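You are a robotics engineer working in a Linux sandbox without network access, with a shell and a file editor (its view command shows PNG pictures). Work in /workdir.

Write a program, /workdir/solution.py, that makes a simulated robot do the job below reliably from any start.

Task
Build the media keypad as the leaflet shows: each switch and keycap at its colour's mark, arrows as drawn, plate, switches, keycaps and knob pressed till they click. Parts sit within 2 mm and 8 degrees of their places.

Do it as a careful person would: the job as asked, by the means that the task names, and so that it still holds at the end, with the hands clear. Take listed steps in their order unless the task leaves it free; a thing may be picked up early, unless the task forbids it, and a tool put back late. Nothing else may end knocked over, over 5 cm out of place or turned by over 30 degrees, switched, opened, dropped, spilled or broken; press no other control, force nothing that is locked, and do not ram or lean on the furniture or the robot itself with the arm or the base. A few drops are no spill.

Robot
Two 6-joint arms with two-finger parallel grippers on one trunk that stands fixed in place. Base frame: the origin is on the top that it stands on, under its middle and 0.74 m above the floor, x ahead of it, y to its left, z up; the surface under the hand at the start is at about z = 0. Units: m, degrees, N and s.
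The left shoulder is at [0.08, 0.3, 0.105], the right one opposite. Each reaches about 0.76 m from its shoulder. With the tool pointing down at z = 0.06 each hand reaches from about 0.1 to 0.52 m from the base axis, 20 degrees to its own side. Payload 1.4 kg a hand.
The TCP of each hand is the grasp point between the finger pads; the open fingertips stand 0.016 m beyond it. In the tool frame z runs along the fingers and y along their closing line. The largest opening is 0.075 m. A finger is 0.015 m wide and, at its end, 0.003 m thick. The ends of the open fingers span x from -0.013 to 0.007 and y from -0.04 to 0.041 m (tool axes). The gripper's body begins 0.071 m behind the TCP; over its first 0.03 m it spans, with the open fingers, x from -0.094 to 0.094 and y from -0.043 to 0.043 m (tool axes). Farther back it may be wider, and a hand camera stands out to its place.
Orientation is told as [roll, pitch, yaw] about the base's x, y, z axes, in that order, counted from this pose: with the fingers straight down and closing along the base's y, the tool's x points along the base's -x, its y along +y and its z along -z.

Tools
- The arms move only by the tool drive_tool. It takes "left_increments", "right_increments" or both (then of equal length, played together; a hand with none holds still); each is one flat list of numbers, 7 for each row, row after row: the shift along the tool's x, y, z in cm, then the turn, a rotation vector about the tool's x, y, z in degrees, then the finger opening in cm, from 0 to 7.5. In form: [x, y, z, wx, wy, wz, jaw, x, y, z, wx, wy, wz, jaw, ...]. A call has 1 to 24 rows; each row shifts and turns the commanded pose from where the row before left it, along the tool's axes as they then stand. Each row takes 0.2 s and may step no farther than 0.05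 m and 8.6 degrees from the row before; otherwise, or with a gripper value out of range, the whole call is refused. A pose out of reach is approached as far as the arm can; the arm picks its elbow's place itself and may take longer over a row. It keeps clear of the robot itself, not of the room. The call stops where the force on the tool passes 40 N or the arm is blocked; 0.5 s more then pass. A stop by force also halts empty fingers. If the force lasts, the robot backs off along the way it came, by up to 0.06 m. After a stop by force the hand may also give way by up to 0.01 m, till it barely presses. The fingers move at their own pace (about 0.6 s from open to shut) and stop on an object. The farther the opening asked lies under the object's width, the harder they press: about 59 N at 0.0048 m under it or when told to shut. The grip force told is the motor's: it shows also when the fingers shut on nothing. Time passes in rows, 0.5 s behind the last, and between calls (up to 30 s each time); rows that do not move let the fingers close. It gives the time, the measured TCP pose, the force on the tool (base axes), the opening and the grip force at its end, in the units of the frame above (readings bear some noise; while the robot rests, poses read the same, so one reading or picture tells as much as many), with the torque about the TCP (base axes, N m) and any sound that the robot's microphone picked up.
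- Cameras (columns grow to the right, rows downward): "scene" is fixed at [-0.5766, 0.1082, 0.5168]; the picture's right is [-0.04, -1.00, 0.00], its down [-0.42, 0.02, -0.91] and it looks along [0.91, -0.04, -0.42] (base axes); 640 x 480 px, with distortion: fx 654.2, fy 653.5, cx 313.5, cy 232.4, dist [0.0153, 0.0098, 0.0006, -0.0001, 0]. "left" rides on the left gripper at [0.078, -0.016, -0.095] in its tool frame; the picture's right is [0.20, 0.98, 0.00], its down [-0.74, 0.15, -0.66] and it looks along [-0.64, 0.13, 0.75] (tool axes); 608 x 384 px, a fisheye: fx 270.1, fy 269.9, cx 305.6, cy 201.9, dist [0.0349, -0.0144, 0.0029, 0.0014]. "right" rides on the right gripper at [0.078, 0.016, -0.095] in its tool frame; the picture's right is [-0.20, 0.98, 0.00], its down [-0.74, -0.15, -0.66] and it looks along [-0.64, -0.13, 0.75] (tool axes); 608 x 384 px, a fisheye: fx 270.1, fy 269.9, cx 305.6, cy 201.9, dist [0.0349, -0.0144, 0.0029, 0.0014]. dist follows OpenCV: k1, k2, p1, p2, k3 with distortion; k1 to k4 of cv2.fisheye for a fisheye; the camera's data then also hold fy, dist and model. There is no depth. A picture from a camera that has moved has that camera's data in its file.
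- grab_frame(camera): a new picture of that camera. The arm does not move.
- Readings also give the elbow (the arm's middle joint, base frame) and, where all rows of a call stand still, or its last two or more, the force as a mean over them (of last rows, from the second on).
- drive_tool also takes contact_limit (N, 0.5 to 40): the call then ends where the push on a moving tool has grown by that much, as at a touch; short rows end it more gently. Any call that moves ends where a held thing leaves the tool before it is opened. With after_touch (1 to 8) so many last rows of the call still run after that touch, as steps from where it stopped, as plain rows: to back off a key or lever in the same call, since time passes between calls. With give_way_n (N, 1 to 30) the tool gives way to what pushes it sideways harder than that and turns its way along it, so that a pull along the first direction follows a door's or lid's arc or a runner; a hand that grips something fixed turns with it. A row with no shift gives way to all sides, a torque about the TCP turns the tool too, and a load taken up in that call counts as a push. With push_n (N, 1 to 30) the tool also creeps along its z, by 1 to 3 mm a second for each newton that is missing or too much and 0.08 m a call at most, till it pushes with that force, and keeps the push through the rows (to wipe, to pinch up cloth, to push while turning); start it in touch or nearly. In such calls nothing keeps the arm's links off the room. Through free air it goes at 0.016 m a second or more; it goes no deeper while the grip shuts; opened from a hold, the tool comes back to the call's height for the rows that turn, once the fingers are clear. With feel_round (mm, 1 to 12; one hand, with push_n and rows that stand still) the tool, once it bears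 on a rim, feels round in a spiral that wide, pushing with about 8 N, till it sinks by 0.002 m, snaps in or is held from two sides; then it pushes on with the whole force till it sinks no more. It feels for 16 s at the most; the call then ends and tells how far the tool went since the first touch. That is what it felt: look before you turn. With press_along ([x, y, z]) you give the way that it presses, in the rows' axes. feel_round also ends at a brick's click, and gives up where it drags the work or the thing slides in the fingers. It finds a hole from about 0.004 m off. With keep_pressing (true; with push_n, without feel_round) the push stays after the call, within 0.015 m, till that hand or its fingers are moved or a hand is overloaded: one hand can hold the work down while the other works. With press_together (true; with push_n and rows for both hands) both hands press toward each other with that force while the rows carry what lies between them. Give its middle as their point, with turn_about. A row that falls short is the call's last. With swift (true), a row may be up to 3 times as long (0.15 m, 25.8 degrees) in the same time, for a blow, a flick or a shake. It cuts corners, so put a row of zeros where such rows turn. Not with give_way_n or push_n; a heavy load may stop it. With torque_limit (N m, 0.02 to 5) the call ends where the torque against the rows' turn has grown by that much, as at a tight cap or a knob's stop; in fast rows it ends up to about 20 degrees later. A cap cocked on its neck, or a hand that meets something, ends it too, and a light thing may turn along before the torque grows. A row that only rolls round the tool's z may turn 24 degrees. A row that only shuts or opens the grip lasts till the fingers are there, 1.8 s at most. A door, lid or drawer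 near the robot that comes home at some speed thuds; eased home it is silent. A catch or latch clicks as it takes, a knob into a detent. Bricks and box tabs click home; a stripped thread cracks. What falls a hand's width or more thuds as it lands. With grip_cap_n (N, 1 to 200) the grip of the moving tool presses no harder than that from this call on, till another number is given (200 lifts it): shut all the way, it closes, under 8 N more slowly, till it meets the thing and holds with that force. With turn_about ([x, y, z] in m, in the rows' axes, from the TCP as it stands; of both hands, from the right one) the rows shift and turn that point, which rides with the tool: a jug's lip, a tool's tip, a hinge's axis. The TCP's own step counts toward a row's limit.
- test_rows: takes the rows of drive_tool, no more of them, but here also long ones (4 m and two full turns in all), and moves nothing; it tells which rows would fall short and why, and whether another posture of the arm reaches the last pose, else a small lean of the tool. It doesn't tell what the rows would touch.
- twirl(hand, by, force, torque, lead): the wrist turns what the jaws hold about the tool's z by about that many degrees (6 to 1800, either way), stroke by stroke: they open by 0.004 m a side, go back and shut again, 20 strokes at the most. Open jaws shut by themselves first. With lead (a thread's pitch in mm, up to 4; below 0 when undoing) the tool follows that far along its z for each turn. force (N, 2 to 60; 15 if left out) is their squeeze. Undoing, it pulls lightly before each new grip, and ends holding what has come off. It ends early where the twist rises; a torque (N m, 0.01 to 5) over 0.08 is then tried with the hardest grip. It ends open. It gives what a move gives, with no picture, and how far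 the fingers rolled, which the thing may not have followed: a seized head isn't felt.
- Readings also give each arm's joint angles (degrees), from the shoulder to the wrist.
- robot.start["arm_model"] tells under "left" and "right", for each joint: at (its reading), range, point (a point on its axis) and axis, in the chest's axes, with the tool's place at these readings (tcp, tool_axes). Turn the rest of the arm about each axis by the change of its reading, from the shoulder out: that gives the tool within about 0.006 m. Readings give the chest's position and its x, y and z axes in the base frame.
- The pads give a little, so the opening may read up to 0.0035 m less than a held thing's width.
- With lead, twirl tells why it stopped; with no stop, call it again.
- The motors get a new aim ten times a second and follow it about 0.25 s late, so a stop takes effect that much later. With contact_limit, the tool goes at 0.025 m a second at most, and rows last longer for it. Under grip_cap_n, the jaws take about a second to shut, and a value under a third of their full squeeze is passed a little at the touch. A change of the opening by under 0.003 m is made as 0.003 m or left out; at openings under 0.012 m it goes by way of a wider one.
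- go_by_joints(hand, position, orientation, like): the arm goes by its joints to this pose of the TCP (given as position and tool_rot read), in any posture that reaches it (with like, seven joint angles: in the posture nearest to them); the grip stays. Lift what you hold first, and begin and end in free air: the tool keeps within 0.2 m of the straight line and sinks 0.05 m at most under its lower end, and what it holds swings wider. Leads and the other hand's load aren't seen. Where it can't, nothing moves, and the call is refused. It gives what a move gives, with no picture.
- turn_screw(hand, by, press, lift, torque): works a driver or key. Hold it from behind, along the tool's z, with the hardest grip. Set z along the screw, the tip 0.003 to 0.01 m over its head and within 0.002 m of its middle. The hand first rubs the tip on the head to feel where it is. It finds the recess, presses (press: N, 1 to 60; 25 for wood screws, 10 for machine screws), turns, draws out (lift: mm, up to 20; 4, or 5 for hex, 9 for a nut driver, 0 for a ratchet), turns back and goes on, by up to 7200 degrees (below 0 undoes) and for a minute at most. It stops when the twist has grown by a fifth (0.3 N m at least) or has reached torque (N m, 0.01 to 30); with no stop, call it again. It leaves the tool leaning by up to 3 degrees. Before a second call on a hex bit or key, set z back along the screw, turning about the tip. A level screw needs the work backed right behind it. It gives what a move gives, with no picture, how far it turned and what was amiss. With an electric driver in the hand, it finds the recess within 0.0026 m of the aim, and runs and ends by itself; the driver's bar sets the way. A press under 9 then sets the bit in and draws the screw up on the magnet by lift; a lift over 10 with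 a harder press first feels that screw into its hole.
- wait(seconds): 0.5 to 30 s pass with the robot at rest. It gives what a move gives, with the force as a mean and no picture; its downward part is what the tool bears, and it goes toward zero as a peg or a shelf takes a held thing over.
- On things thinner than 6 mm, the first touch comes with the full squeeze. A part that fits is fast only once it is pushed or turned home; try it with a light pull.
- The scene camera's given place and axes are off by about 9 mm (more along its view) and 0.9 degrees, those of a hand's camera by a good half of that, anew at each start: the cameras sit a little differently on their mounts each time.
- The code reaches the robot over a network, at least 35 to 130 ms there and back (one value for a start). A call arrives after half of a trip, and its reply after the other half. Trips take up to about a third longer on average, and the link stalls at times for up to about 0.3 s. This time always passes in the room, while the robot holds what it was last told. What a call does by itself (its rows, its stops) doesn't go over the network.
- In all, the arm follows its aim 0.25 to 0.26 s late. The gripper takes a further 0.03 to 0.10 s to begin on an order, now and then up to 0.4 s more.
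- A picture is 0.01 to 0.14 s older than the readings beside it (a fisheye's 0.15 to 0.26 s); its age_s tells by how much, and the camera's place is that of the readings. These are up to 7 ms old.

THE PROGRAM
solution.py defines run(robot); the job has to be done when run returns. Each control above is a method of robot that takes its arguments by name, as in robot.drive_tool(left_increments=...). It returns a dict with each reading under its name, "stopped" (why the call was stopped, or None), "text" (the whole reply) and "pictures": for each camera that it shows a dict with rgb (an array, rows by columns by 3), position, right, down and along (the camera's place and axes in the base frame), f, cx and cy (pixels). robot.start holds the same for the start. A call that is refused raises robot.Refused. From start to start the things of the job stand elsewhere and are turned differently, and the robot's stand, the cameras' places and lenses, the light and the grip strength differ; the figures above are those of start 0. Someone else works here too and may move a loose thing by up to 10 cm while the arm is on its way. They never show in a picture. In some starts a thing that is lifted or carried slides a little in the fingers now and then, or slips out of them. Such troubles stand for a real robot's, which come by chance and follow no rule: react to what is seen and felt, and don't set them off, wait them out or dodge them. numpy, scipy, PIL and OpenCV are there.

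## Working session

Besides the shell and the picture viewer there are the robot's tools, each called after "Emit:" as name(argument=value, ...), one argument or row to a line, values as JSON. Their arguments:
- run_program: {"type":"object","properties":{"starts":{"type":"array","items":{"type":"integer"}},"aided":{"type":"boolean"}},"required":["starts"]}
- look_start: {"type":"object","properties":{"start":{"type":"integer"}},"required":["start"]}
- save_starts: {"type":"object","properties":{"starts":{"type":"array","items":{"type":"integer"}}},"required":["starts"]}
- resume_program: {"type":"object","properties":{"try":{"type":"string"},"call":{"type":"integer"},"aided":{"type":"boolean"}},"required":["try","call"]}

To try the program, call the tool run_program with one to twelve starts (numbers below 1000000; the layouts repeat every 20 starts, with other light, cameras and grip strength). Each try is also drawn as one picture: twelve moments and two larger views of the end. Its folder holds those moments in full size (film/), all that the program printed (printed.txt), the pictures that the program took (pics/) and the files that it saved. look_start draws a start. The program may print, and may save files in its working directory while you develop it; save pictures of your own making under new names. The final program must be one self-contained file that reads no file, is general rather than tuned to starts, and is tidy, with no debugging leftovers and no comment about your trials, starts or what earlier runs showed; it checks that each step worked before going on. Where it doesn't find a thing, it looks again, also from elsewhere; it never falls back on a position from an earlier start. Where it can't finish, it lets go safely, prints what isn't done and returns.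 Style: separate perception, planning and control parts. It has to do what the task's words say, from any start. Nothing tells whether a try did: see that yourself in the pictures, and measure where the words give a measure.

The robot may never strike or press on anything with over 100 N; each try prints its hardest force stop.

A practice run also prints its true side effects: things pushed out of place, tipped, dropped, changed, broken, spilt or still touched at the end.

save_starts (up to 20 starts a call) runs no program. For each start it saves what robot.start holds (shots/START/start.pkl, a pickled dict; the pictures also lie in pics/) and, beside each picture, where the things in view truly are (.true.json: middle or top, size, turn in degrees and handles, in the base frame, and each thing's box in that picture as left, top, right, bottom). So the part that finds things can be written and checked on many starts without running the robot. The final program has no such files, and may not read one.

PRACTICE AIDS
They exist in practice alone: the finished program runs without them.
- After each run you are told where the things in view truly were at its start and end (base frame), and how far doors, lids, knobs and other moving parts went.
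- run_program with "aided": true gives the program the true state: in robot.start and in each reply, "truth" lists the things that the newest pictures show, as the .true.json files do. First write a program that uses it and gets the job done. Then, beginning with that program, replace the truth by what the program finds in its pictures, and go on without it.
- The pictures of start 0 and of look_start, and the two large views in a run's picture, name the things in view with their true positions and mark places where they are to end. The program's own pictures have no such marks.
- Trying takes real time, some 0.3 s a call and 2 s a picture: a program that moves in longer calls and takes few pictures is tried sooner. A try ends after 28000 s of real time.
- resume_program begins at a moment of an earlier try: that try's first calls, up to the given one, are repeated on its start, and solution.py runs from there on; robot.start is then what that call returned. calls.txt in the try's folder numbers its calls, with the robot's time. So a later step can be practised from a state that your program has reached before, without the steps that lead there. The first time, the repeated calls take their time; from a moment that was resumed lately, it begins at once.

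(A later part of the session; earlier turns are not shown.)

```bash
cd /workdir; cat src/e_sight.py
```

```text
# ======================================================================================
# Perception: spotting and recognising the parts
# ======================================================================================

VIVID = {"red": (0.45, 0.75), "yellow": (0.4, 0.7), "green": (0.12, 0.32), "blue": (0.17, 0.4), "purple": (0.15, 0.35)}
NEAR = 235.0    # how close a small part has to be to be recognised
SEEN_AS = {"board": "green", "brass": "yellow"}


def tone_matches(rgb, table):
    """How well each colour matches each tone, from 0 to 1, given the table's brightness."""
    grey = rgb.mean(-1)
    chroma = (rgb - grey[..., None]) / (grey[..., None] + 10)
    strengths = chroma @ np.array([CHROMA[colour] for colour in COLOURS]).T
    matches = {colour: ramp(strengths[..., index], *VIVID[colour]) * (strengths.argmax(-1) == index)
               for index, colour in enumerate(COLOURS)}
    pale = 1 - sum(matches.values())
    matches.update(white=pale * ramp(grey / table, 0.75, 1.05), black=pale * ramp(grey / table, 0.6, 0.35), steel=pale)
    return matches | {tone: matches[colour] for tone, colour in SEEN_AS.items()}


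@dataclass
class Blob:
    """A patch of one tone in a picture."""

    tone: str
    pixels: np.ndarray
    eye: np.ndarray
    ray: np.ndarray     # toward its middle, in the room's axes
    solid_angle: float

    def at(self, height):
        return self.eye + self.ray * (height - self.eye[2]) / self.ray[2]

    @property
    def distance(self):
        return np.linalg.norm(self.at(10) - self.eye)

    @property
    def area(self):
        return self.solid_angle * self.distance ** 2


class Look:
    """A picture at half size, sorted by colour, with what the robot and the known parts take up of it."""

    def __init__(self, view, camera, scene, robot_balls):
        self.view, self.camera, self.scene, self.eye = view, camera, scene, camera[:3, 3]
        rgb = cv2.resize(view.rgb, None, fx=0.5, fy=0.5, interpolation=cv2.INTER_AREA)
        self.pixels = np.stack(np.indices(rgb.shape[:2])[::-1], -1) * 2 + 0.5
        rays = view.rays(self.pixels)
        self.rays = rays @ camera[:3, :3].T
        _, self.tones, entry = (values.reshape(rgb.shape[:2]) for values in cast(scene, rays.reshape(-1, 3)))
        self.taken = grown(entry > 0, 3)
        offsets, radii = robot_balls[:, :3] - self.eye, robot_balls[:, 3]
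        robot = (self.rays @ offsets.T > np.sqrt(((offsets ** 2).sum(1) - radii ** 2).clip(1))).any(-1)
        self.open = view.shows(self.pixels) & ~grown(entry == 0, 2) & ~robot & (self.rays[..., 2] < -0.42)
        level = rgb[self.open & ~self.taken].reshape(-1, 3)
        level = level if len(level) > 100 else rgb.reshape(-1, 3)
        greys = level[np.ptp(level, axis=1) <= max(0.25, np.percentile(np.ptp(level, axis=1) / (level.max(1) + 1), 10)) * (level.max(1) + 1)]
        self.balance = greys.mean() / greys.mean(0)
        self.rgb = rgb * self.balance
        self.table = np.percentile((level * self.balance).max(1), 40)
        self.matches = tone_matches(self.rgb, self.table)

    def shown(self, points):
        """Whether the view to these points of the room is open, and their pixels at half size."""
        pixels = (self.view.project(apply(inverse(self.camera), points)) / 2).astype(int)
        columns, rows = pixels.clip(0, np.array(self.open.shape[::-1]) - 1).T
        return self.open[rows, columns], (rows, columns)

    def covers(self, point, distance):
        return np.linalg.norm(point - self.eye) < distance and self.shown(ring(15, point[2], *point[:2], 6))[0].all()

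    def blobs(self, tone):
        """The patches of a tone that no known part accounts for."""
        alike = [TONES.index(other) for other in TONES if SEEN_AS.get(other, other) == tone]
        known = self.taken if tone == "black" else grown(np.isin(self.tones, alike), 3)
        mask = (self.matches[tone] > 0.5) & self.open & ~known
        count, labels = cv2.connectedComponents(np.uint8(grown(mask, 1)))
        members = [(labels == label) & mask for label in range(1, count)]
        return [Blob(tone, self.pixels[member], self.eye, unit(self.rays[member].mean(0)),
                     member.sum() * 4 / self.view.focal.prod()) for member in members]

    def labels(self):
        """What each pixel tells of the table."""
        brightness = self.rgb.max(-1) / self.table
        vivid = sum(self.matches[colour] for colour in COLOURS) > 0.5
        labels = np.where(vivid | (brightness < 0.62), Ground.CLUTTER, Ground.BARE)
        labels[(brightness > 1.35) & ~vivid] = Ground.BRIGHT
        labels[self.taken] = Ground.UNSEEN
        return labels


def grown(mask, pixels):
    return cv2.dilate(np.uint8(mask), np.ones((2 * pixels + 1,) * 2, np.uint8)) > 0


class Patch:
    """The pixels around a blob, against which guesses of a part's pose are tried."""

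    TELLING = [TONES.index("white"), TONES.index("steel")]

    def __init__(self, look, blob):
        self.look, self.blob = look, blob
        low, high = blob.pixels.min(0), blob.pixels.max(0)
        border = min(20, 4 + 0.45 * (high - low).max())
        step = max(1, np.sqrt((high - low + 2 * border).prod() / 2000))
        pixels = np.stack(np.meshgrid(*(np.arange(a - border, b + border, step) for a, b in zip(low, high))), -1)
        colours = look.view.sample(pixels).clip(0).reshape(-1, 3) * look.balance
        pixels = pixels.reshape(-1, 2)
        self.rays = look.view.rays(pixels)
        self.cover = np.where(look.view.shows(pixels), cast(look.scene, self.rays)[0], 0)
        matches = tone_matches(colours, look.table)
        self.matches = np.array([matches.get(tone, np.zeros(len(colours))) for tone in TONES])
        outline = cv2.convexHull(np.float32(blob.pixels))
        self.own = matches[blob.tone] * np.array([cv2.pointPolygonTest(outline, tuple(pixel), True) > -3 for pixel in pixels])
        self.matches[NOTHING] = 1 - self.own
        self.main = np.array([SEEN_AS.get(tone, tone) == blob.tone for tone in TONES])

    def _tones(self, solids, frame):
        depth, tones, _ = cast([(solids, frame)], self.rays)
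        return np.where(depth < self.cover, tones, NOTHING)

    def centred(self, solids, frame):
        """The pose shifted on the level so that the shape's main tone lies on the blob."""
        shown = self.main[self._tones(solids, frame)]
        if not shown.any():
            return frame
        up = self.look.camera[2, :3]
        found, drawn = (ray * (frame[:3, 3] @ up + 10) / (ray @ up) for ray in (self.own @ self.rays, shown @ self.rays))
        return pose(found - drawn) @ frame

    def mismatch(self, solids, frame):
        """The pixels that disagree with a pose, as a share of the blob. Signs and stems count more."""
        tones = self._tones(solids, frame)
        wrong = 1 - self.matches[tones, np.arange(len(tones))]
        telling = np.isin(tones, self.TELLING) | (self.main[tones] & (self.matches[TONES.index("white")] > 0.5))
        return (wrong * (1 + 2 * telling)).sum() / max(self.own.sum(), 1)


def fitted(look, part, frame, shifts, turns):
    """Fits a part near a pose in the camera's frame, given how far off it may be in its own axes."""
    axes = twist_axes(frame[:3, :3])
    doubt = axes @ spread(shifts, turns) @ axes.T
    return Fit(look.view, part.solids, frame, doubt, look.scene, hunt(look.view, part.solids, frame, doubt, look.scene))


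def recognise(look, blob, parts):
    """The part among these that a blob shows, with its fit, or None."""
    patch, to_camera, guesses = Patch(look, blob), inverse(look.camera), []
    for part in parts:
        middle = (part.points.min(0) + part.points.max(0)) / 2 * (not part.large)
        for index, rest in enumerate(part.design.resting()):
            for yaw in range(0, 360 // (1 if index else len(part.design.turns)), 15):
                frame = turn(Z, yaw) @ rest
                frame[:2, 3] += (blob.at(apply(frame, middle)[2]) - apply(frame, middle))[:2]
                frame = patch.centred(part.solids, to_camera @ frame)
                guesses.append((patch.mismatch(part.solids, frame) + 0.03 * bool(index), part, frame))
    tried, results = [], []
    for _, part, frame in sorted(guesses, key=lambda guess: guess[0]):
        if len(tried) < 7 and all(other is not part or gap(frame, before)[1] > 20 for other, before in tried):
            tried.append((part, frame))
            fit = fitted(look, part, frame, *(((6, 4, 8), (4, 8, 6)) if part.large else ((1.5, 1.5, 4), (3, 3, 8))))
            results.append((patch.mismatch(part.solids, fit.pose) + 0.6 * (1 - fit.support), part, fit))
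    results.sort(key=lambda result: result[0])
    note_guesses(look, blob, results)
    fault, part, fit = results[0]
    return (part, fit) if fault < 0.65 and fit.support > 0.6 else None


def recognise_by_marks(look, blobs, part):
    """The fit of a large part that is found by its pins or colour marks, or None."""
    marks = [(SEEN_AS.get(solid.tone, solid.tone), solid.centre) for solid in part.solids
             if solid.tone in HUES and solid.radius < 15]
    blobs = [blob for blob in blobs if 8 < blob.area < 600 and blob.distance < 400]
    pairs = [(blob, centre) for tone, centre in marks for blob in blobs if blob.tone == tone]
    eye, guesses = look.eye, []
    for (first, near), (second, far) in itertools.combinations(pairs, 2):
        seen, meant = second.at(far[2]) - first.at(near[2]), far - near
        if np.hypot(*meant[:2]) < 20 or not 0.85 < np.hypot(*seen[:2]) / np.hypot(*meant[:2]) < 1.2:
            continue
        frame = turn(Z, (np.arctan2(seen[1], seen[0]) - np.arctan2(meant[1], meant[0])) / DEG)
        frame[:3, 3] = eye + (first.at(near[2]) - eye) * np.hypot(*meant[:2]) / np.hypot(*seen[:2]) - frame[:3, :3] @ near
        met = {}
        for blob, centre in pairs:
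            miss = np.linalg.norm(np.cross(apply(frame, centre) - eye, blob.ray))
            met[id(blob)] = max(met.get(id(blob), 0), ramp(miss, 10, 2))
        guesses.append((sum(met.values()), frame))
    for score, frame in sorted(guesses, key=lambda guess: -guess[0])[:3]:
        if score > 2.4:
            fit = fitted(look, part, inverse(look.camera) @ frame, (4, 4, 8), (3, 2, 3))
            note_guesses(look, None, [(score, part, fit)])
            if fit.support > 0.6 and fit.length > 200:
                return fit
    return None


class Ground:
    """A map of the table: where it is bare, where something lies, and where something tall and bright stands."""

    CELL, CORNER, SHAPE = 2.0, np.array([-300, -760]), (560, 760)
    UNSEEN, BARE, CLUTTER, BRIGHT = range(4)

    def __init__(self):
        self.points = np.stack([*(np.indices(self.SHAPE) * self.CELL + self.CORNER[:, None, None]), np.zeros(self.SHAPE)], -1)
        self.labels = np.full(self.SHAPE, self.UNSEEN, np.uint8)
        self.distance = np.full(self.SHAPE, 560.0)

    def cells(self, points):
        cells = ((points[..., :2] - self.CORNER) / self.CELL + 0.5).astype(int).clip(0, np.array(self.SHAPE) - 1)
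        return cells[..., 0], cells[..., 1]

    def update(self, look):
        """Takes over what a picture shows from about as near as any before it."""
        distance = np.linalg.norm(self.points - look.eye, axis=-1)
        cells = np.nonzero(distance < self.distance + 40)
        shown, pixels = look.shown(self.points[cells])
        labels = look.labels()[pixels]
        told = shown & ((labels != self.UNSEEN) | (self.labels[cells] != self.BARE))
        cells, labels = (cells[0][told], cells[1][told]), labels[told]
        self.labels[cells] = labels
        self.distance[cells] = np.where(labels == self.UNSEEN, 560, distance[cells])

    def depth_in_tall(self):
        """How far each cell lies inside a large bright thing such as the leaflet; negative outside."""
        bright = cv2.morphologyEx(np.uint8(self.labels == self.BRIGHT), cv2.MORPH_OPEN, np.ones((4, 4), np.uint8))
        bright = cv2.morphologyEx(bright, cv2.MORPH_CLOSE, np.ones((13, 13), np.uint8))
        outlines = cv2.findContours(bright, cv2.RETR_EXTERNAL, cv2.CHAIN_APPROX_SIMPLE)[0]
        tall = np.zeros(self.SHAPE, np.uint8)
        for outline in outlines:
            if cv2.contourArea(outline) * self.CELL ** 2 > 15000:
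                cv2.fillPoly(tall, [outline], 1)
        inside, outside = (cv2.distanceTransform(mask, cv2.DIST_L2, 3).clip(0, 200) for mask in (tall, 1 - tall))
        return (inside - outside) * self.CELL


class Sight:
    """Takes pictures and keeps the belief, the map and the list of unexplained blobs up to date."""

    def __init__(self, belief, hands, parts):
        self.belief, self.hands, self.parts = belief, hands, parts
        self.keypad, self.mounted = parts[0], {}
        self.ground, self.sightings = Ground(), []
        self.table_points = [np.zeros(2), *(hand.chain.foot[:2] for hand in hands)]

    def known(self):
        return [part for part in self.parts if part.frame is not None]

    def held_by(self, hand):
        return next((part for part in self.parts if part.holder is hand), None)

    def seat(self, part):
        """A part's place in the keypad. The plate, once it is on, tells where the windows are."""
        seat = shift(*part.design.seat)
        plate = self.parts[2]
        return self.mounted[plate] @ inverse(shift(*plate.design.seat)) @ seat if plate in self.mounted else seat

    def mount(self, part, frame):
        self.mounted[part] = frame
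        self.keypad.take_on(part, frame)
        part.forget()

    def _learn(self, hand, located, fit, floor):
        guess, jacobian = relative(hand.riding(hand.seat, hand.seat_block), located)
        soften = np.linalg.inv(np.eye(6) + fit.information @ floor)
        gradient = fit.gradient + fit.information @ twist_between(guess, fit.pose)
        self.belief.learn(jacobian, soften @ fit.information, soften @ gradient)

    def fit_fingers(self, hand, view):
        located = (hand.pose, hand.jacobian())
        guess, jacobian = relative(hand.riding(hand.seat, hand.seat_block), located)
        doubt, floor = self.belief.doubt(jacobian), spread(0.1, 0.05)
        fit = Fit(view, hand.fingers, guess, doubt + floor, start=hunt(view, hand.fingers, guess, doubt))
        if fit.support > 0.6:
            self._learn(hand, located, fit, floor)

    def _scene(self, hand, parts):
        to_camera = inverse(hand.camera)
        return [(hand.fingers, inverse(hand.seat))] + [(part.solids, to_camera @ part.pose) for part in parts]

    @staticmethod
    def _floor(part):
        """What no fit of a part can tell, since its shape is known only so well."""
        return spread(0.15, 0.1) if part.large else spread(0.3, 1)

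    def follow(self, hand, view, part):
        """Fits one part near where it is believed to be. Gives None where too little of it would show."""
        guess, jacobian = relative(hand.riding(hand.seat, hand.seat_block), part.located())
        if np.linalg.norm(guess[:3, 3]) > (420 if part.large else 260):
            return None
        if not view.shows(view.project(guess[:3, 3]), -60 if part.large else 8):
            return None
        doubt, floor = self.belief.doubt(jacobian), self._floor(part)
        others = self._scene(hand, [other for other in self.known() if other is not part
                                    and gap(other.pose, part.pose)[0] < 40 + other.radius + part.radius])
        fit = Fit(view, part.solids, guess, doubt + floor, others, hunt(view, part.solids, guess, doubt, others))
        if fit.length < (150 if part.large else 30):
            return None
        drift = twist_between(guess, fit.pose)
        surprise = drift @ np.linalg.solve(doubt + floor, drift)
        note_fit(hand, view, part, fit, surprise)
        if fit.support < 0.6 or surprise > 40:
            return False
        self._learn(hand, part.located(), fit, floor)
        return True

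    def _register(self, hand, part, fit):
        """Enters a part that was just recognised, with what is likely of how it lies."""
        frame = hand.camera @ fit.pose
        rest = min(part.design.resting(), key=lambda rest: np.linalg.norm(rest[2, :3] - frame[2, :3]))
        lowest = apply(frame, part.points)[:, 2].min()
        if part is self.keypad:
            height, height_doubt, lean_doubt = 0, 0.2, 0.2
        elif part.large or lowest > 10:
            height, height_doubt, lean_doubt = lowest, 10, 8
        else:
            height, height_doubt, lean_doubt = 1.5, 2, 3
        frame[:3, :3] = spin(np.cross(frame[:3, :3] @ rest[2, :3], Z)) @ frame[:3, :3]
        frame[2, 3] = rest[2, 3] + height
        part.put(frame, spread((40, 40, height_doubt), (lean_doubt, lean_doubt, 20)))
        self._learn(hand, part.located(), fit, self._floor(part))
        self.table_points.append(part.pose[:2, 3])
        self.sightings = [blob for blob in self.sightings if blob.tone != part.design.tone
                          or np.linalg.norm(blob.at(10) - part.pose[:3, 3]) > part.radius + 5]
        note_found(part)

    def _look(self, hand, view):
        balls = [np.linspace((0, 0, 0, 50), (0, 0, 70, 45), 3), np.linspace((0, 0, 100, 32), (-80, 0, 500, 32), 20)]
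        for other in self.hands:
            links = [other.chain.foot, *other.chain.skeleton(other.joints), other.pose[:3, 3]][:3 if other is hand else None]
            balls += [np.linspace((*start, 55), (*end, 55), 9) for start, end in zip(links, links[1:])]
        near = [part for part in self.known() if gap(part.pose, hand.camera)[0] < 650]
        return Look(view, hand.camera, self._scene(hand, near), np.vstack(balls))

    def survey(self, hand, view, wanted=()):
        """Makes the most of a picture. A wanted part that should show and does not is forgotten."""
        for part in sorted(self.known(), key=lambda part: (not part.large, part not in wanted)):
            if self.follow(hand, view, part) is False and part in wanted:
                part.forget()
        look = self._look(hand, view)
        for part in self.parts[:3]:
            if part.frame is None and part not in self.mounted and self._find_large(hand, look, part):
                look = self._look(hand, view)
        self.ground.update(look)
        self.sightings = [blob for blob in self.sightings if blob.eye is look.eye or not look.covers(blob.at(10), NEAR)]
        blobs = self._small_blobs(look)
        found = [blob for blob in blobs if blob.distance < NEAR and self._find_small(hand, look, blob)]
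        if found:
            self.ground.update(self._look(hand, view))
        self.sightings += [blob for blob in blobs if all(blob is not other for other in found)]

    def _find_large(self, hand, look, part):
        if part.design.tone in COLOURS:
            blobs = [blob for blob in look.blobs(part.design.tone) if blob.area > 1200]
            self.sightings += blobs
            results = (recognise(look, blob, [part]) for blob in blobs if blob.area > 3500 and blob.distance < 380)
            fit = next((result[1] for result in results if result), None)
        else:
            fit = recognise_by_marks(look, [blob for colour in COLOURS for blob in look.blobs(colour)], part)
        if fit:
            self._register(hand, part, fit)
        return bool(fit)

    def _small_blobs(self, look):
        tall = self.ground.depth_in_tall()
        return [blob for tone in (*COLOURS, "black") for blob in look.blobs(tone)
                if (150 if tone == "black" else 45) < blob.area < 900 and tall[self.ground.cells(blob.at(0))] < 10]

    def _find_small(self, hand, look, blob):
        alike = [part for part in self.parts[3:] if part.design.tone == blob.tone]
        if all(part in self.mounted or part.holder for part in alike):
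            return False
        part, fit = recognise(look, blob, alike) or (None, None)
        if part is None or part in self.mounted or part.holder:
            return False
        self._register(hand, part, fit)
        return True

    def outside(self, points):
        """How far points lie outside the stretch of table that the robot and the parts have been seen on."""
        sides = ConvexHull(self.table_points).equations
        return (points[..., :2] @ sides[:, :2].T + sides[:, 2]).max(-1).clip(0)

    def bare_spots(self, room, count, radius):
        """Points well apart on bare table among the parts, nearest first to where both arms work best."""
        bare = np.uint8((self.ground.labels == Ground.BARE) & (room.tops == 0))
        roomy = cv2.distanceTransform(bare, cv2.DIST_L2, 3) * Ground.CELL > radius
        points = self.ground.points[::5, ::5][roomy[::5, ::5]]
        spots = []
        for point in sorted(points[self.outside(points) < 30], key=lambda point: np.hypot(point[0] - 300, point[1] / 2)):
            if len(spots) < count and all(np.linalg.norm(point - spot) > 45 for spot in spots):
                spots.append(point)
        return spots
```

```bash
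cd /workdir; cat src/f_plan.py src/h_control.py
```

```text
# ======================================================================================
# Planning
# ======================================================================================

HOVER = 40.0
TOO_COSTLY = 150.0


def rise(tools):
    """The way up for a tool that keeps its pads in their planes."""
    closing = tools[..., :3, 1]
    return unit(Z - closing * closing[..., 2:])


def raised(tools, height):
    tools = tools.copy()
    tools[..., :3, 3] += height * rise(tools)
    return tools


def widened(image, radius):
    size = 2 * round(radius / Ground.CELL) + 1
    return cv2.dilate(image, cv2.getStructuringElement(cv2.MORPH_ELLIPSE, (size, size)))


class Room:
    """What a plan has to keep clear of: the table, the known parts, clutter and tall things."""

    CLUTTER = 18

    def __init__(self, ground, parts):
        self.ground = ground
        self.tops = np.zeros(ground.SHAPE, np.float32)
        solids = [apply(part.pose, solid.vertices) for part in parts for solid in part.solids]
        for points in sorted(solids, key=lambda points: points[:, 2].max()):
            cv2.fillConvexPoly(self.tops, cv2.convexHull(np.int32(ground.cells(points)[::-1]).T), points[:, 2].max())
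        heights = np.maximum(self.tops, self.CLUTTER * np.float32(ground.labels > Ground.BARE))
        self.near, self.wide = widened(heights, 4), widened(heights, 12)
        self.tall = ground.depth_in_tall()

    def crowding(self, points, moving):
        """Cost of each set of points. Tall things lean away, so they leave more room higher up."""
        cells, heights = self.ground.cells(points), points[..., 2]

        def sunk(tops):
            return (tops[cells] - heights).max(-1)

        cost = 0.5 * (self.tall[cells] + 25 - 0.35 * heights.clip(0, 200)).max(-1).clip(0)
        cost += 100 * ramp(sunk(self.tops), 0, 2)
        if moving:
            return cost + (sunk(self.wide) + 22).clip(0)
        return cost + 5 * ramp(sunk(self.near), 0, 4) + 1.5 * ramp(sunk(self.wide), 0, 8)

    def is_clear(self, places, part, margin):
        """Whether a part would have the table to itself at each of these places."""
        heights = self.wide if margin > 4 else self.near
        return heights[self.ground.cells(apply(places, part.contour()))].max(1, initial=0) == 0

    def cost(self, arm, joints, opening, moving=False, load=np.zeros((0, 3))):
        """Cost of each posture, from the joints' limits, the robot itself and the room."""
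        margin = arm.chain.margin(joints)
        costs = np.where(margin > 1, (10 - margin).clip(0) ** 2 / 20, np.inf)
        able = margin > 1
        centres, radii = hand_balls(opening, arm.chain.sign)
        clearance = arm.chain.clearance(joints[able], np.vstack([centres, load]), np.r_[radii, np.zeros(len(load))])
        points = apply(arm.tools_at(joints[able]), np.vstack([hand_probes(opening), load]))
        costs[able] += (15 - clearance).clip(0) ** 2 / 15 + self.crowding(points, moving)
        return costs


@dataclass
class Leg:
    """One carry: the arm, the tool's pose on the part, and where the part goes."""

    arm: Hand
    grasp: np.ndarray
    width: float
    place: np.ndarray
    seat: np.ndarray    # the part's pose in the keypad; none where it is only set down on the way


class Planner:
    """Chooses routes, points of view and grasps, and shuns those that have failed."""

    def __init__(self, arms, sight):
        self.arms, self.sight = arms, sight
        self.failures = []
        self.random = np.random.default_rng(1)

    def room(self, without=None):
        return Room(self.sight.ground, [part for part in self.sight.known() if part is not without and not part.holder])

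    def shun(self, arm, tool):
        self.failures.append((arm, tool))

    def _shunning(self, arm, tools):
        costs = np.zeros(len(tools))
        for failed, tool in self.failures:
            alike = (tools[:, :3, :3] * tool[:3, :3]).sum((1, 2)) > 1 + 2 * np.cos(20 * DEG)
            costs += 7 * (failed is arm) * alike * (np.linalg.norm(tools[:, :3, 3] - tool[:3, 3], axis=1) < 25)
        return costs

    def route(self, arm, goal):
        """Joint angles on the way to a goal: the straight way, bent as far as needed to keep clear."""
        room, held = self.room(), self.sight.held_by(arm)
        load = apply(held.frame, held.contour()) if held else np.zeros((0, 3))
        shares = np.linspace(0, 1, 17)[1:, None]
        straight = arm.joints + shares * (goal - arm.joints)
        bows = np.c_[np.sin(np.pi * shares).clip(0) ** 0.7, np.sin(2 * np.pi * shares)]
        usual = np.array([[10, 10, 12, 10, 10, 20], [5, 5, 6, 5, 5, 10]])
        best = np.zeros((2, 6))
        for scale in (1, 1, 1, 0.5, 0.5, 0.25, 0.25):
            bends = best + scale * usual * self.random.standard_normal((50, 2, 6))
            bends[:2] = best, 0.7 * best
            paths = np.clip(straight + bows @ bends, arm.chain.LOW + 1.5, arm.chain.HIGH - 1.5)
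            costs = room.cost(arm, paths.reshape(-1, 6), arm.opening, True, load).reshape(len(paths), -1).clip(0, 500)
            totals = costs.sum(1) + 4 * ((bends / usual) ** 2).sum((1, 2))
            best, path, worst = bends[totals.argmin()], paths[totals.argmin()], costs[totals.argmin()]
            if worst.max() < worst[[0, -1]].max() + 3 and worst.sum() < 40:
                break
        note('route', arm.side, goal, 'worst', worst.max(), 'ends', worst[[0, -1]], 'bend', best[0])
        return path

    def best_posture(self, arm, tools):
        joints = arm.joints_for(np.array(tools))
        return joints[self.room().cost(arm, joints, arm.opening, True).argmin()]

    def lead(self, part, visited):
        """The most promising point at which to look for a part, given those looked at already, or None."""
        sight = self.sight
        blobs = [blob for blob in sight.sightings if blob.tone == part.design.tone and (blob.area > 1200) == part.large]
        points = np.array([blob.at(10) for blob in blobs]).reshape(-1, 3)
        near = 70 if part.large else 25
        backing = (np.linalg.norm(points[:, None] - points, axis=-1) < near).sum(1).clip(0, 4)
        leads = [(blob.distance / 200 + abs(np.log(blob.area / (7000 if part.large else 300))) - count / 2, point)
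                 for blob, point, count in zip(blobs, points, backing)]
        if part.last_seen is not None:
            around = ring(85, 10, *part.last_seen[:2], 5)
            leads += [(1.5, np.r_[part.last_seen[:2], 10]), *((4, point) for point in around[sight.outside(around) < 30])]
        tall = sight.ground.depth_in_tall()
        leads = [(cost + sight.outside(point) / 100 + 3 * sum(np.linalg.norm(point - before) < near for before in visited), point)
                 for cost, point in leads if tall[sight.ground.cells(point)] < 10]
        cost, point = min(leads, key=lambda lead: lead[0], default=(np.inf, None))
        return point if cost < 6.5 else None

    def viewpoint(self, point, distance, active):
        """An arm and a tool pose from which a point shows beside the fingertips, or None."""
        axes = np.array([turn(Z, yaw) @ pose(rotation=POINTING_DOWN) @ turn(Y, pitch) @ turn(X, lean)
                         for yaw in range(0, 360, 30) for pitch in (-20, 0, 20, 40) for lean in (-25, 0, 25)])
        room, options = self.room(), []
        for arm in self.arms:
            gaze = np.array([-0.34, 0, 0.94])
            tools = pose(point) @ axes @ pose(-arm.seat[:3, 3] - distance * gaze)
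            costs = room.cost(arm, arm.joints_for(tools), arm.opening, True) + self._shunning(arm, tools)
            costs += (tilt(-tools) / 20) ** 2 + 2 * (arm is not active) + 10 * bool(self.sight.held_by(arm))
            options.append((costs.min(), arm, tools[costs.argmin()]))
        cost, arm, tool = min(options, key=lambda option: option[0])
        note('viewpoint', point, arm.side, cost)
        return (arm, tool) if cost < TOO_COSTLY / 3 else None

    def _holding(self, room, places, grasps, widths, spare, upright):
        """Cost of holding a part at each place, for each arm and each grasp."""
        tools = np.array(places)[:, None] @ grasps
        lean = tilt(-tools)
        able = lean < 55
        costs = np.full((len(places), len(self.arms), len(grasps)), np.inf)
        for index, arm in enumerate(self.arms):
            there, above = (room.cost(arm, arm.joints_for(raised(tools[able], height)), max(widths) + spare)
                            for height in (0, HOVER))
            costs[:, index][able] = (np.maximum(there, above) + self._shunning(arm, tools[able])
                                     + upright * (lean[able] / 15) ** 2)
        return costs.reshape(len(places), -1)

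    def _stopovers(self, room, part):
        """Poses on bare table at which a part may be set down to be gripped anew."""
        rests = part.design.resting()[:None if tilt(part.pose) > 135 else 1]
        spots = self.sight.bare_spots(room, 25 if part.large else 22, 60 if part.large else 25)
        places = np.array([shift(*spot) @ turn(Z, yaw) @ rest
                           for spot in spots for yaw in range(0, 360, 30) for rest in rests]).reshape(-1, 4, 4)
        return places[room.is_clear(places, part, 12)]

    def leg(self, part, keypad):
        """The first carry of the cheapest way to bring a part to its seat, or None."""
        design, room = part.design, self.room(without=part)
        grasps, widths = map(list, zip(*design.grasps()))
        if part.holder:
            grasps, widths = grasps + [inverse(part.frame)], widths + [widths[0]]
        grasps = np.array(grasps)
        if part.holder:
            start = np.full((len(self.arms), len(grasps)), np.inf)
            start[self.arms.index(part.holder), -1] = 0
        else:
            start = self._holding(room, [part.pose], grasps, widths, 14, 0.5)
        seats = [self.sight.seat(part) @ turn(Z, yaw) for yaw in design.turns]
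        places = [keypad.pose @ seat for seat in seats]
        to_go = self._holding(room, places, grasps, widths, 8, 1.0)
        stopover = 12
        if (start.ravel() + to_go).min() > stopover:
            stops = self._stopovers(room, part)
            if len(stops):
                there = self._holding(room, stops, grasps, widths, 14, 0.5)
                seated = to_go
                for _ in range(2):
                    onward = (there + to_go.min(0)).min(1, keepdims=True)
                    to_go = np.vstack([seated, there + stopover + onward])
                places, seats = places + list(stops), seats + [None] * len(stops)
        totals = start.ravel() + to_go
        place, choice = np.unravel_index(totals.argmin(), totals.shape)
        arm, grasp = divmod(choice, len(grasps))
        note('leg', part.name, self.arms[arm].side, 'cost', totals.min(), start.ravel()[choice], 'tilt', tilt(-grasps[grasp]), 'to', places[place][:3, 3], 'SEAT' if seats[place] is not None else 'STOPOVER')
        if totals.min() < TOO_COSTLY:
            return Leg(self.arms[arm], grasps[grasp], widths[grasp], places[place], seats[place])
        return None


# ======================================================================================
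# Control
# ======================================================================================


class Arm(Hand):
    """Moves one arm. Goals are true poses; the aim is what the joints were last told."""

    LAG = np.array([0.2, 0.7, 0.55, 0.3, 0.28, 0.3])
    STIFFNESS = np.array([80, 80, 80, 10, 10, 10]) * 1000 * DEG ** 2
    PULSE_START = np.array([0.3, 0.8, 0.7, 0.3, 0.3, 0.35])
    PULSE_GAIN = np.array([0.5, 0.6, 0.6, 0.45, 0.45, 0.45])
    FINE = (1, 3, 4, 5)     # the shoulder and the wrist, which suffice for the last millimetres

    def __init__(self, robot, belief, side):
        super().__init__(belief, side, robot.start)
        self.robot = robot
        self._aim_at(self.joints)
        self.jaws = 75.0
        self.reply = robot.start
        self.clicks = 0
        self.adrift = True

    @property
    def force(self):
        return np.array(self.reply[self.side + "_contact_force"])

    def _take(self, reply):
        self.reply = reply
        self.read(reply)
        note_reply(self, reply)
        heard = " ".join(line for line in reply["text"].lower().splitlines() if line.startswith("heard"))
        self.clicks += heard.count("snap") + heard.count("click")

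    def _row(self, tool):
        """The next row toward a pose. The robot takes rows to two decimals, so the rest is carried on."""
        step = inverse(self.command) @ tool
        row = np.r_[step[:3, 3] / 10, spin_vector(step[:3, :3]) / DEG, self.jaws / 10].round(2)
        self.command = self.command @ pose(row[:3] * 10, spin(row[3:6] * DEG))
        return row

    def _aim_at(self, joints):
        self.aim, self.command = joints, self.chain.tool(joints)

    def drive(self, aims, step=40.0, **options):
        """Leads the aim through sets of joint angles, with a row or more for each. Tells whether all rows ran."""
        rows = []
        for aim in np.clip(aims, self.chain.LOW, self.chain.HIGH):
            way = self.chain.tool(np.linspace(self.aim, aim, 21))
            distance, angle = np.max([gap(*pair) for pair in zip(way, way[1:])], axis=0) * 20
            count = int(max(distance / step, angle / 7.5)) + 1
            rows += [self._row(tool) for tool in self.chain.tool(np.linspace(self.aim, aim, count + 1)[1:])]
            self.aim = aim
        for first in range(0, len(rows), 24):
            increments = {self.side + "_increments": np.ravel(rows[first:first + 24]).tolist()}
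            self._take(self.robot.drive_tool(**increments, **options))
            if self.reply["stopped"] or "out of reach" in self.reply["text"]:
                self._aim_at(self.joints)
                self.adrift = True
                return False
        return True

    def run(self, path, **options):
        """Leads the joints through a path of readings, each aim ahead by what friction holds back."""
        lead, here, aims = self.aim - self.joints, self.joints, []
        for joints in path:
            way = joints - here
            lead = lead + np.clip(np.abs(way) / 0.3, 0, 1) * (self.LAG * np.sign(way) - lead)
            aims.append(joints + lead)
            here = joints
        return self.drive(aims, **options)

    def line(self, goal, step=8.0, **options):
        """Moves straight to a true pose."""
        start = self.pose
        twist = twist_between(start, goal)
        shares = np.linspace(0, 1, int(np.linalg.norm(twist[:3]) / step) + 2)[1:]
        return self.run([self.joints_near(moved(start, twist * share), np.zeros(3)) for share in shares], **options)

    def trim(self, wanted, tolerances, tries=8):
        """Brings joints within their tolerances by short pulses, which move a stuck joint by little."""
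        for _ in range(tries):
            miss = wanted - self.joints
            miss[np.abs(miss) < tolerances] = 0
            if not miss.any():
                return True
            pulse = np.sign(miss) * self.PULSE_START + miss + miss.clip(-0.6, 0.6) * (1 / self.PULSE_GAIN - 1)
            self.drive([self.joints + pulse, self.joints + miss, self.joints + miss])
        return False

    def sink(self, goal, point):
        """Lowers a point of the tool to its height at a goal by the shoulder alone, so that the wrist stays as it is."""
        shoulder = np.eye(6)[1]
        way = self.joints_near(goal, point, self.FINE)[1] - self.joints[1]
        return self.drive([self.joints + shoulder * 0.8 * self.LAG, self.joints + shoulder * (way + self.LAG)], step=2.5)

    def push(self, point, force, **options):
        """Presses with a point of the tool. Each joint is aimed ahead by what its share of the force bends it."""
        bend = self.chain.slopes(self.joints, point)[:3].T @ force / self.STIFFNESS
        return self.drive([self.joints + bend + self.LAG * np.tanh(bend)] * 2, step=12, **options)

    def relax(self):
        self.drive([self.joints], step=20)

    def align_aim(self, joints):
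        """Tells the motors a pose outright, so that the aim is known again."""
        tool = self.chain.tool(np.clip(joints, self.chain.LOW, self.chain.HIGH))
        angles = Rotation.from_matrix(tool[:3, :3] @ POINTING_DOWN).as_euler("xyz", degrees=True).round()
        position = tool[:3, 3].round()
        self._take(self.robot.go_by_joints(hand=self.side, position=(position / 1000).tolist(), orientation=angles.tolist()))
        self._aim_at(self.chain.joints(tool_pose(position, angles)))
        self.adrift = False

    def set_jaws(self, opening, **options):
        self.jaws = float(np.clip(opening, 0, 75))
        self.drive([self.aim], **options)

    def picture(self):
        self.drive([self.aim])
        reply = self.robot.grab_frame(camera=self.side)
        note_picture(self, reply)
        return View(reply["pictures"][self.side])
```

```bash
cd /workdir; cat src/i_job.py; cat dev/hooks.py dev/build.py dev/again.py dev/dbg.py dev/load.py truth.py dev/mont.py
```

```text
# ======================================================================================
# The job
# ======================================================================================

SURVEY = np.array([(0, 0, 95, 84, 90, -75), (20, 20, 75, 76, 90, 0), (40, 0, 95, 84, 90, 100),
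                   (70, 0, 95, 84, 90, -40), Chain.PARKED], float)
OFFSETS = np.vstack([np.zeros((2, 2)), ring(1, 0, sides=4)[:, :2], ring(1.8, 0, sides=6)[:, :2]])
TIP = np.array([TIP_X, 0, TIP_Z])


class Hitch(Exception):
    """A step did not work, so the job looks again and tries another way."""


class Impasse(Exception):
    """A part cannot be mounted."""


class Job:
    def __init__(self, robot):
        belief = Belief()
        self.robot = robot
        self.arms = [Arm(robot, belief, side) for side in ("left", "right")]
        self.parts = [Part(belief, design) for design in designs()]
        self.keypad = self.parts[0]
        self.sight = Sight(belief, self.arms, self.parts)
        self.planner = Planner(self.arms, self.sight)
        self.active = self.arms[0]

    # ---- moving and looking

    def check(self, arm, arrived):
        """Makes sure that a move was made and that what was held still is."""
        held = self.sight.held_by(arm)
        if not arrived:
            arm.set_jaws(arm.jaws)
        if held and arm.opening < 2:
            held.forget()
            raise Hitch(f"the {held.name} slipped out of the fingers")
        if not arrived:
            raise Hitch(f"the {arm.side} arm was stopped on its way")

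    def line(self, arm, goal, **options):
        self.check(arm, arm.line(goal, **options))

    def go(self, arm, joints):
        if apply(arm.pose, TIP)[2] < HOVER:
            arm.line(raised(arm.pose, HOVER))
        if arm.adrift:
            arm.align_aim(arm.joints)
        self.check(arm, arm.run(self.planner.route(arm, joints)[1::2]))

    def park(self, arm):
        if np.abs(arm.joints - Chain.PARKED).max() > 5:
            self.go(arm, Chain.PARKED)

    def travel(self, arm, joints):
        """Takes one arm to a posture, with the other out of its way."""
        if np.isnan(joints).any():
            raise Hitch("the place is out of reach")
        self.park(self.arms[1 - self.arms.index(arm)])
        self.active = arm
        self.go(arm, joints)

    def look_round(self, arm, jitter=0.0):
        for joints in SURVEY:
            self.travel(arm, joints + jitter * self.planner.random.uniform((0, -4, 0, -8, -10, -18), (10, 0, 4, 0, 10, 18)))
            view = arm.picture()
            self.sight.fit_fingers(arm, view)
            self.sight.survey(arm, view)

    def find(self, part):
        """Follows up sightings till a part is recognised; where they run out, both hands look round again."""
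        visited, rounds = [], 0
        while part.frame is None:
            point = self.planner.lead(part, visited)
            if point is None or len(visited) > 8 * (rounds + 1):
                if rounds == 2:
                    raise Impasse(f"the {part.name} is not to be found")
                rounds += 1
                for arm in self.arms:
                    self.look_round(arm, jitter=1)
                continue
            visited.append(point)
            arm, tool = self.planner.viewpoint(point, 230 if part.large else 170, self.active) or (None, None)
            if arm:
                self.planner.shun(arm, tool)
                arm.jaws = 0 if self.sight.held_by(arm) else 75
                self.travel(arm, arm.joints_for(tool))
                self.sight.survey(arm, arm.picture())

    def expect(self, arm, part):
        """Looks at a part that the hand has come to, and makes sure that it is still where it was."""
        before = part.pose
        view = arm.picture()
        self.follow_held(arm, view)
        self.sight.survey(arm, view, [part])
        if part.frame is None or gap(before, part.pose)[0] > 15 or gap(before, part.pose)[1] > 15:
            raise Hitch(f"the {part.name} is not where it was")

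    def follow_held(self, arm, view):
        """Measures how the held part sits; it may have slid along the pads."""
        held = self.sight.held_by(arm)
        if held:
            held.loosen((0.15, 0.03, 0.15), (0.1, 0.4, 0.1))
            if self.sight.follow(arm, view, held) is False:
                held.loosen((3, 0.3, 4), (1.5, 10, 1.5))
                self.sight.follow(arm, view, held)

    # ---- handling

    def pick(self, leg, part):
        arm = leg.arm

        def over(height):
            return raised(part.pose @ leg.grasp, height)

        arm.jaws = leg.width + 14
        self.travel(arm, arm.joints_for(over(HOVER)))
        self.expect(arm, part)
        self.line(arm, over(apply(part.pose, part.points)[:, 2].max() - apply(over(0), TIP)[2] + 6 if not part.large else 20))
        if self.sight.follow(arm, arm.picture(), part) is False:
            part.forget()
            raise Hitch(f"the {part.name} is not where it was")
        self.line(arm, over(1.5))
        self.sight.follow(arm, arm.picture(), part)
        arm.trim(arm.joints_near(over(0), TIP, arm.FINE), np.array([np.inf, 0.12, np.inf, 0.2, 0.3, 0.6]))
        arm.set_jaws(0)
        note('GRIP', part.name, arm.opening, twist_between(over(0), arm.pose)[:3])
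        if not -4.5 < arm.opening - leg.width < 1.5:
            arm.set_jaws(leg.width + 14)
            part.forget()
            raise Hitch(f"the fingers did not close on the {part.name} as they should")
        part.grip(arm, leg.grasp)
        self.line(arm, raised(arm.pose, HOVER))
        view = arm.picture()
        self.follow_held(arm, view)
        self.sight.survey(arm, view)
        note_held(leg, part)

    def let_go(self, arm, part, width):
        arm.relax()
        arm.set_jaws(width + 8)
        part.pass_to(None, spread((0.7, 0.7, 1.5), 1.5))
        arm.line(raised(arm.pose, HOVER))

    def set_down(self, leg, part):
        """Sets the held part on the table, to take it anew from another side or with the other hand."""
        arm = leg.arm

        def over(height):
            return shift(z=height) @ leg.place @ inverse(part.frame)

        self.travel(arm, arm.joints_for(over(HOVER)))
        view = arm.picture()
        self.follow_held(arm, view)
        self.sight.survey(arm, view)
        if not self.planner.room().is_clear(leg.place[None], part, 4)[0]:
            raise Hitch("something lies where the part was to be set down")
        self.line(arm, over(5))
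        self.check(arm, arm.sink(over(-4), part.frame[:3, 3]))
        self.let_go(arm, part, leg.width)
        part.loosen((2, 2, 1), (2, 2, 5))
        self.sight.survey(arm, arm.picture(), [part])

    def insert(self, leg, part):
        """Lowers the held part into its seat, searching round the aim where it is caught on the rim."""
        arm, design, keypad = leg.arm, part.design, self.keypad

        def over(height, offset=(0, 0)):
            return keypad.pose @ leg.seat @ shift(*offset, height) @ inverse(part.frame)

        def height():
            return (inverse(keypad.pose @ leg.seat) @ part.pose)[2, 3]

        aside = [over(HOVER, (0, y)) for y in ((-55, 55) if part.large else (0,))]
        self.travel(arm, self.planner.best_posture(arm, aside))
        self.expect(arm, keypad)
        clicks = arm.clicks
        for count, offset in enumerate(OFFSETS * (1.3 if part.large else 0.7)):
            if count == 0:
                self.line(arm, over(design.rim + 16))
            self.line(arm, over(design.rim + 3.5, offset))
            if height() < design.rim + 1.5:
                self.line(arm, over(design.rim + 5, offset))
            view = arm.picture()
            self.follow_held(arm, view)
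            if self.sight.follow(arm, view, keypad) is False and not part.large:
                keypad.loosen((4, 4, 0), (0, 0, 3))
                if not self.sight.follow(arm, view, keypad):
                    raise Hitch("the keypad is not where it was")
            wanted = arm.joints_near(over(design.rim, offset), part.frame[:3, 3], arm.FINE)
            arm.trim(wanted, np.array([np.inf, np.inf, np.inf, 0.06, 0.08, 0.15 if part.large else 0.5]))
            self.check(arm, arm.sink(over(-2), part.frame[:3, 3]))
            entered = height() < max(0.6 * design.rim, 2.5)
            note_try(self, leg, part, offset, entered)
            if entered or design.rim < 3 or count % 4 == 3:
                self.press(arm, part)
            keypad.loosen((0.3, 0.3, 0), (0, 0, 0.15))
            if arm.clicks > clicks or (not design.force and height() < 0.4 * design.rim):
                return self.finish(leg, part)
        raise Hitch(f"the {part.name} does not go in")

    def press(self, arm, part):
        """Pushes the held part down harder and harder till it clicks."""
        clicks = arm.clicks
        for force in np.arange(6, max(part.design.force, 6) + 1, 3.7):
            pushed = arm.push(part.frame[:3, 3], -force * Z)
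            note('  press', force, arm.force, arm.clicks - clicks)
            if not pushed or arm.clicks > clicks or np.linalg.norm(arm.force) > 34:
                break
        arm.relax()
        part.loosen((0.3, 0.05, 0.5), (0.2, 1, 0.2))
        self.check(arm, True)

    def finish(self, leg, part):
        """Lets go of a part in its seat and checks how it sits."""
        arm, keypad = leg.arm, self.keypad
        self.let_go(arm, part, leg.width)
        keypad.loosen((0.5, 0.5, 0), (0, 0, 0.3))
        view = arm.picture()
        seen = self.sight.follow(arm, view, part)
        self.sight.follow(arm, view, keypad)
        miss = twist_between(leg.seat, inverse(keypad.pose) @ part.pose)
        note_seated(part, seen, miss)
        if not part.design.force and not (seen and np.abs(miss[:3]).max() < 3 and np.abs(miss[3:]).max() < 2.5 * DEG):
            part.forget()
            raise Hitch(f"the {part.name} does not lie flat on the pins")
        self.sight.mount(part, moved(leg.seat, miss * (1, 1, 0, 0, 0, 1) * part.large))

    def mount(self, part):
        for _ in range(24):
            leg = None
            try:
                self.find(self.keypad)
                self.find(part)
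                leg = self.planner.leg(part, self.keypad)
                if leg is None:
                    raise Impasse(f"there is no way to bring the {part.name} to its place")
                tool = (leg.place if part.holder else part.pose) @ leg.grasp
                if not part.holder:
                    self.pick(leg, part)
                elif leg.seat is None:
                    self.set_down(leg, part)
                else:
                    return self.insert(leg, part)
            except Hitch as hitch:
                print(f"Trying again: {hitch}.")
                note('HITCH', hitch)
                if leg:
                    self.planner.shun(leg.arm, tool)
        raise Impasse(f"the {part.name} could not be mounted")

    def build(self):
        for arm in self.arms:
            view = View(self.robot.start["pictures"][arm.side])
            self.sight.fit_fingers(arm, view)
            self.sight.survey(arm, view)
            arm.align_aim(arm.joints + (0, -2, -2, 4, 0, 0))
        for arm in self.arms:
            self.look_round(arm)
        for part in self.parts[1:]:
            self.mount(part)
        for arm in self.arms:
            self.park(arm)


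def run(robot):
    job = JOB[0] = Job(robot)
    try:
        job.build()
    except Impasse as impasse:
        print(f"Not finished: {impasse}.")
    print('mounted', len(job.sight.mounted))


import pickle as _pk, time as _time
np.set_printoptions(suppress=True,linewidth=200,precision=2)
TRUTH={}
class Recorder:
    def __init__(s,robot):
        s.robot=robot; s.start=robot.start; s.Refused=robot.Refused; s.log=[('start',{},s.strip(robot.start))]; s.now=0
        s.offline=getattr(robot,'offline',False) is True
        s.out=None if s.offline else open('notes.txt','w')
        TRUTH.update({t['name']:t for t in robot.start.get('truth') or []})
    def strip(s,d):
        d=dict(d)
        if d.get('pictures'): d['pictures']={c:{**p,'rgb':cv2.imencode('.png',p['rgb'])[1]} for c,p in d['pictures'].items()}
        return d
    def __getattr__(s,name):
        def call(**kw):
            try: d=getattr(s.robot,name)(**kw)
            except s.Refused as e:
                s.log.append((name,kw,{'refused':str(e)})); note('REFUSED',name,str(e)[:200]); raise
            s.log.append((name,kw,d if s.offline else s.strip(d))); s.now=d.get('time',s.now); return d
        return call
    def save(s):
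        if not s.offline: _pk.dump(s.log,open('rec.pkl','wb')); s.out.close()
REC=[None]; QUIET=[0]
def note(*a):
    r=REC[0]
    if r and len(r.log)<=QUIET[0]: return
    print('[%d %.0f]'%(len(r.log)-1,r.now) if r else '',*[round(float(x),2) if isinstance(x,(float,np.floating)) else x for x in a],file=r.out if r else None,flush=True)
SEEN=set()
def note_reply(arm,d):
    extra=[l for l in d['text'].split('\n') if l.strip() and not l.startswith(('time','left_','right_','chest','left joints','right joints','truth','No picture'))]
    extra=[l for l in extra if not('so far' in l and (l in SEEN or SEEN.add(l)))]
    if extra or d['stopped']: note('TEXT',d['stopped'],' | '.join(extra)[:400])
def note_picture(arm,d):
    TRUTH.update({t['name']:t for t in d.get('truth') or []})
def run(robot):
    import traceback
    REC[0]=r=Recorder(robot); t0=_time.process_time()
    try: main(r)
    except Exception:
        if r.offline: raise
        print(traceback.format_exc()[-1500:])
    finally: r.save(); print('cpu',round(_time.process_time()-t0),'calls',len(r.log))
FITS=[]
def note_fit(hand,view,part,fit,m):
    r=REC[0]
    if r and r.offline: FITS.append((len(r.log)-1,part.name,view,fit,m))
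    note('   fit',part.name,'len %.0f sup %.2f like %.2f m %.1f'%(fit.length,fit.support,getattr(fit,'likeness',0),m))
JOB=[None]; GUESSES=[]
def tr(n):
    t=TRUTH.get(n); return t and '%s yaw %d tilt %d'%(np.round(np.array(t['centre'])*1000),t['yaw'],t.get('tilt',0))
def yaw_of(f): return np.degrees(np.arctan2(f[1,0],f[0,0]))
def note_found(part): note('FOUND',part.name,part.pose[:3,3].round(1),'yaw %.0f tilt %.0f'%(yaw_of(part.pose),tilt(part.pose)),'| true',tr(part.name))
def note_guesses(look,blob,results):
    r=REC[0]
    if r and r.offline: GUESSES.append((len(r.log)-1,look,blob,results))
    note('   guess',blob and '%s %s a%.0f d%.0f'%(blob.tone,blob.at(8)[:2].round(),blob.area,blob.distance),*['%s %.2f s%.2f y%.0f t%.0f;'%(p.name.split()[-1],f,ft.support,yaw_of(look.camera@ft.pose),tilt(look.camera@ft.pose)) for f,p,ft in results[:4]])
def tw(t): return np.r_[t[:3],t[3:]/DEG].round(1)
def note_held(leg,part): note('HELD',part.name,leg.arm.opening,tw(twist_between(inverse(leg.grasp),part.frame)))
def note_try(job,leg,part,offset,entered): note('TRY',part.name,offset.round(1),entered,tw(twist_between(leg.seat,inverse(job.keypad.pose)@part.pose)),'F',leg.arm.force)
def note_seated(part,seen,miss): note('SEATED',part.name,seen,tw(miss),tr(part.name))
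import sys
from load import *
s=source().replace('def run(robot)','def main(robot)')+open('/workdir/dev/hooks.py').read()
for f in sys.argv[1:]: s+=open(f).read()
open('/workdir/solution.py','w').write(s)
"""replays a recorded run offline: again(run, upto, current=False, quiet=0) -> namespace"""
import pickle,sys,os,cv2,numpy as np
class Stop(BaseException): pass
class Replay:
    offline=True
    class Refused(Exception): pass
    def __init__(s,run,upto=None):
        s.L=pickle.load(open(f'/workdir/runs/{run}/rec.pkl','rb')); s.k=0; s.upto=upto or len(s.L)-1; s.start=s.get(0)
    def get(s,k):
        d=dict(s.L[k][2])
        if d.get('pictures'): d['pictures']={c:{**p,'rgb':cv2.imdecode(p['rgb'],-1)} for c,p in d['pictures'].items()}
        return d
    def __getattr__(s,name):
        def call(**kw):
            s.k+=1
            if s.k>s.upto: raise Stop()
            if s.L[s.k][0]!=name: print('DIVERGED at',s.k,name,s.L[s.k][0]); raise Stop()
            if 'refused' in s.L[s.k][2]: raise s.Refused(s.L[s.k][2]['refused'])
            return s.get(s.k)
        return call
def again(run,upto=None,current=False,quiet=10**9,patch=None):
    N={'__name__':'x'}; src=open('/workdir/solution.py' if current else f'/workdir/runs/{run}/solution.py').read()
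    if patch: src=patch(src)
    open('/tmp/again_src.py','w').write(src)
    exec(compile(src,'/tmp/again_src.py','exec'),N); exec(open('/workdir/dev/dbg.py').read(),N); N['QUIET'][0]=quiet
    try: N['run'](Replay(run,upto))
    except Stop: pass
    return N
def sheet(N,picks,half=(150,100),s=2,cols=3,out='/workdir/v/a.png',dots=True):
    ims=[]
    for k,pat in picks:
        F=[f for f in N['FITS'] if f[0]==k]; mine=[f for f in F if pat in f[1]]
        if not mine: print('no fit',k,pat); continue
        v=mine[0][2]; u,w=v.project(N['apply'](mine[0][3].pose,[0,0,8])).astype(int).clip(0,(607,383))
        im=N['show'](v,[f[3] for f in (F if dots=='all' else mine)] if dots else [],s,(u-half[0],w-half[1],u+half[0],w+half[1])); cv2.putText(im,f'{k} {mine[0][1]} {mine[0][3].support:.2f}',(3,14),0,.5,(0,255,255),1); ims.append(im)
    N['tile'](ims,out,cols)
if __name__=='__main__':
    picks=eval(sys.argv[2]); N=again(sys.argv[1],max(k for k,_ in picks)); sheet(N,picks,**eval('dict(%s)'%(sys.argv[3] if len(sys.argv)>3 else '')))
import pickle
np.set_printoptions(suppress=True,linewidth=200,precision=2)
def show(view,fits,s=3,box=None,gamma=0.7,flip=True):
    im=(255*np.clip(view.rgb[:,:,::-1]/220.,0,1)**gamma).astype(np.uint8)
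    if box is None: box=(0,0,608,384)
    im=np.pad(im,((200,200),(200,200),(0,0)))[box[1]+200:box[3]+200,box[0]+200:box[2]+200]
    im=cv2.resize(im,None,fx=s,fy=s,interpolation=cv2.INTER_CUBIC)
    for f in fits:
        if len(f.outline)<6: continue
        px=f.outline.place(f.pose)[0]
        ag=getattr(f,'agrees',np.ones(len(px),bool))
        for p,a in zip(((px-box[:2]+.5)*s-.5),ag):
            cv2.circle(im,tuple(np.round(p*16).astype(int)),16,(0,255,0) if a else (0,0,255),-1,cv2.LINE_AA,4)
    return im[::-1,::-1].copy() if flip else im
def tile(ims,out,cols):
    h=max(i.shape[0] for i in ims); w=max(i.shape[1] for i in ims)
    ims=[np.pad(i,((0,h-i.shape[0]),(0,w-i.shape[1]),(0,0))) for i in ims]
    while len(ims)%cols: ims.append(np.zeros_like(ims[0]))
    cv2.imwrite(out,np.vstack([np.hstack(ims[i:i+cols]) for i in range(0,len(ims),cols)]))
def rep_cam(p):
    U,_,V=np.linalg.svd(np.array([p['right'],p['down'],p['along']]).T); return pose(np.array(p['position'])*1000,U@V)
def rep_tool(r,s):
    return pose(np.array(r[s+'_position'])*1000,Rotation.from_euler('xyz',r[s+'_tool_rot'],degrees=True).as_matrix()@np.diag([-1.,1,-1]))
import glob,sys
def source(upto='z'):
    return ''.join(open(f).read() for f in sorted(glob.glob('/workdir/src/*.py')) if f.split('/')[-1][0]<=upto)
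import json,glob
def things(s):
    d={}
    for f in sorted(glob.glob(f'shots/{s}/pics/*.true.json')):
        for t in json.load(open(f))['things']:
            d.setdefault(t['name'],t)
    return d
import sys, cv2, numpy as np
def mont(files,out,cols=2,scale=1.0,flip=True):
    ims=[]
    for f in files:
        im=cv2.imread(f) if isinstance(f,str) else f
        if flip: im=im[::-1,::-1].copy()
        if scale!=1: im=cv2.resize(im,None,fx=scale,fy=scale,interpolation=cv2.INTER_CUBIC)
        if isinstance(f,str): cv2.putText(im,f.split('/')[-1][:-4],(3,14),0,0.5,(0,255,255),1)
        ims.append(im)
    h=max(i.shape[0] for i in ims); w=max(i.shape[1] for i in ims)
    ims=[np.pad(i,((0,h-i.shape[0]),(0,w-i.shape[1]),(0,0))) for i in ims]
    while len(ims)%cols: ims.append(np.zeros_like(ims[0]))
    cv2.imwrite(out,np.vstack([np.hstack(ims[i:i+cols]) for i in range(0,len(ims),cols)]))
if __name__=='__main__':
    mont(sys.argv[4:],sys.argv[1],int(sys.argv[2]),float(sys.argv[3]))
```

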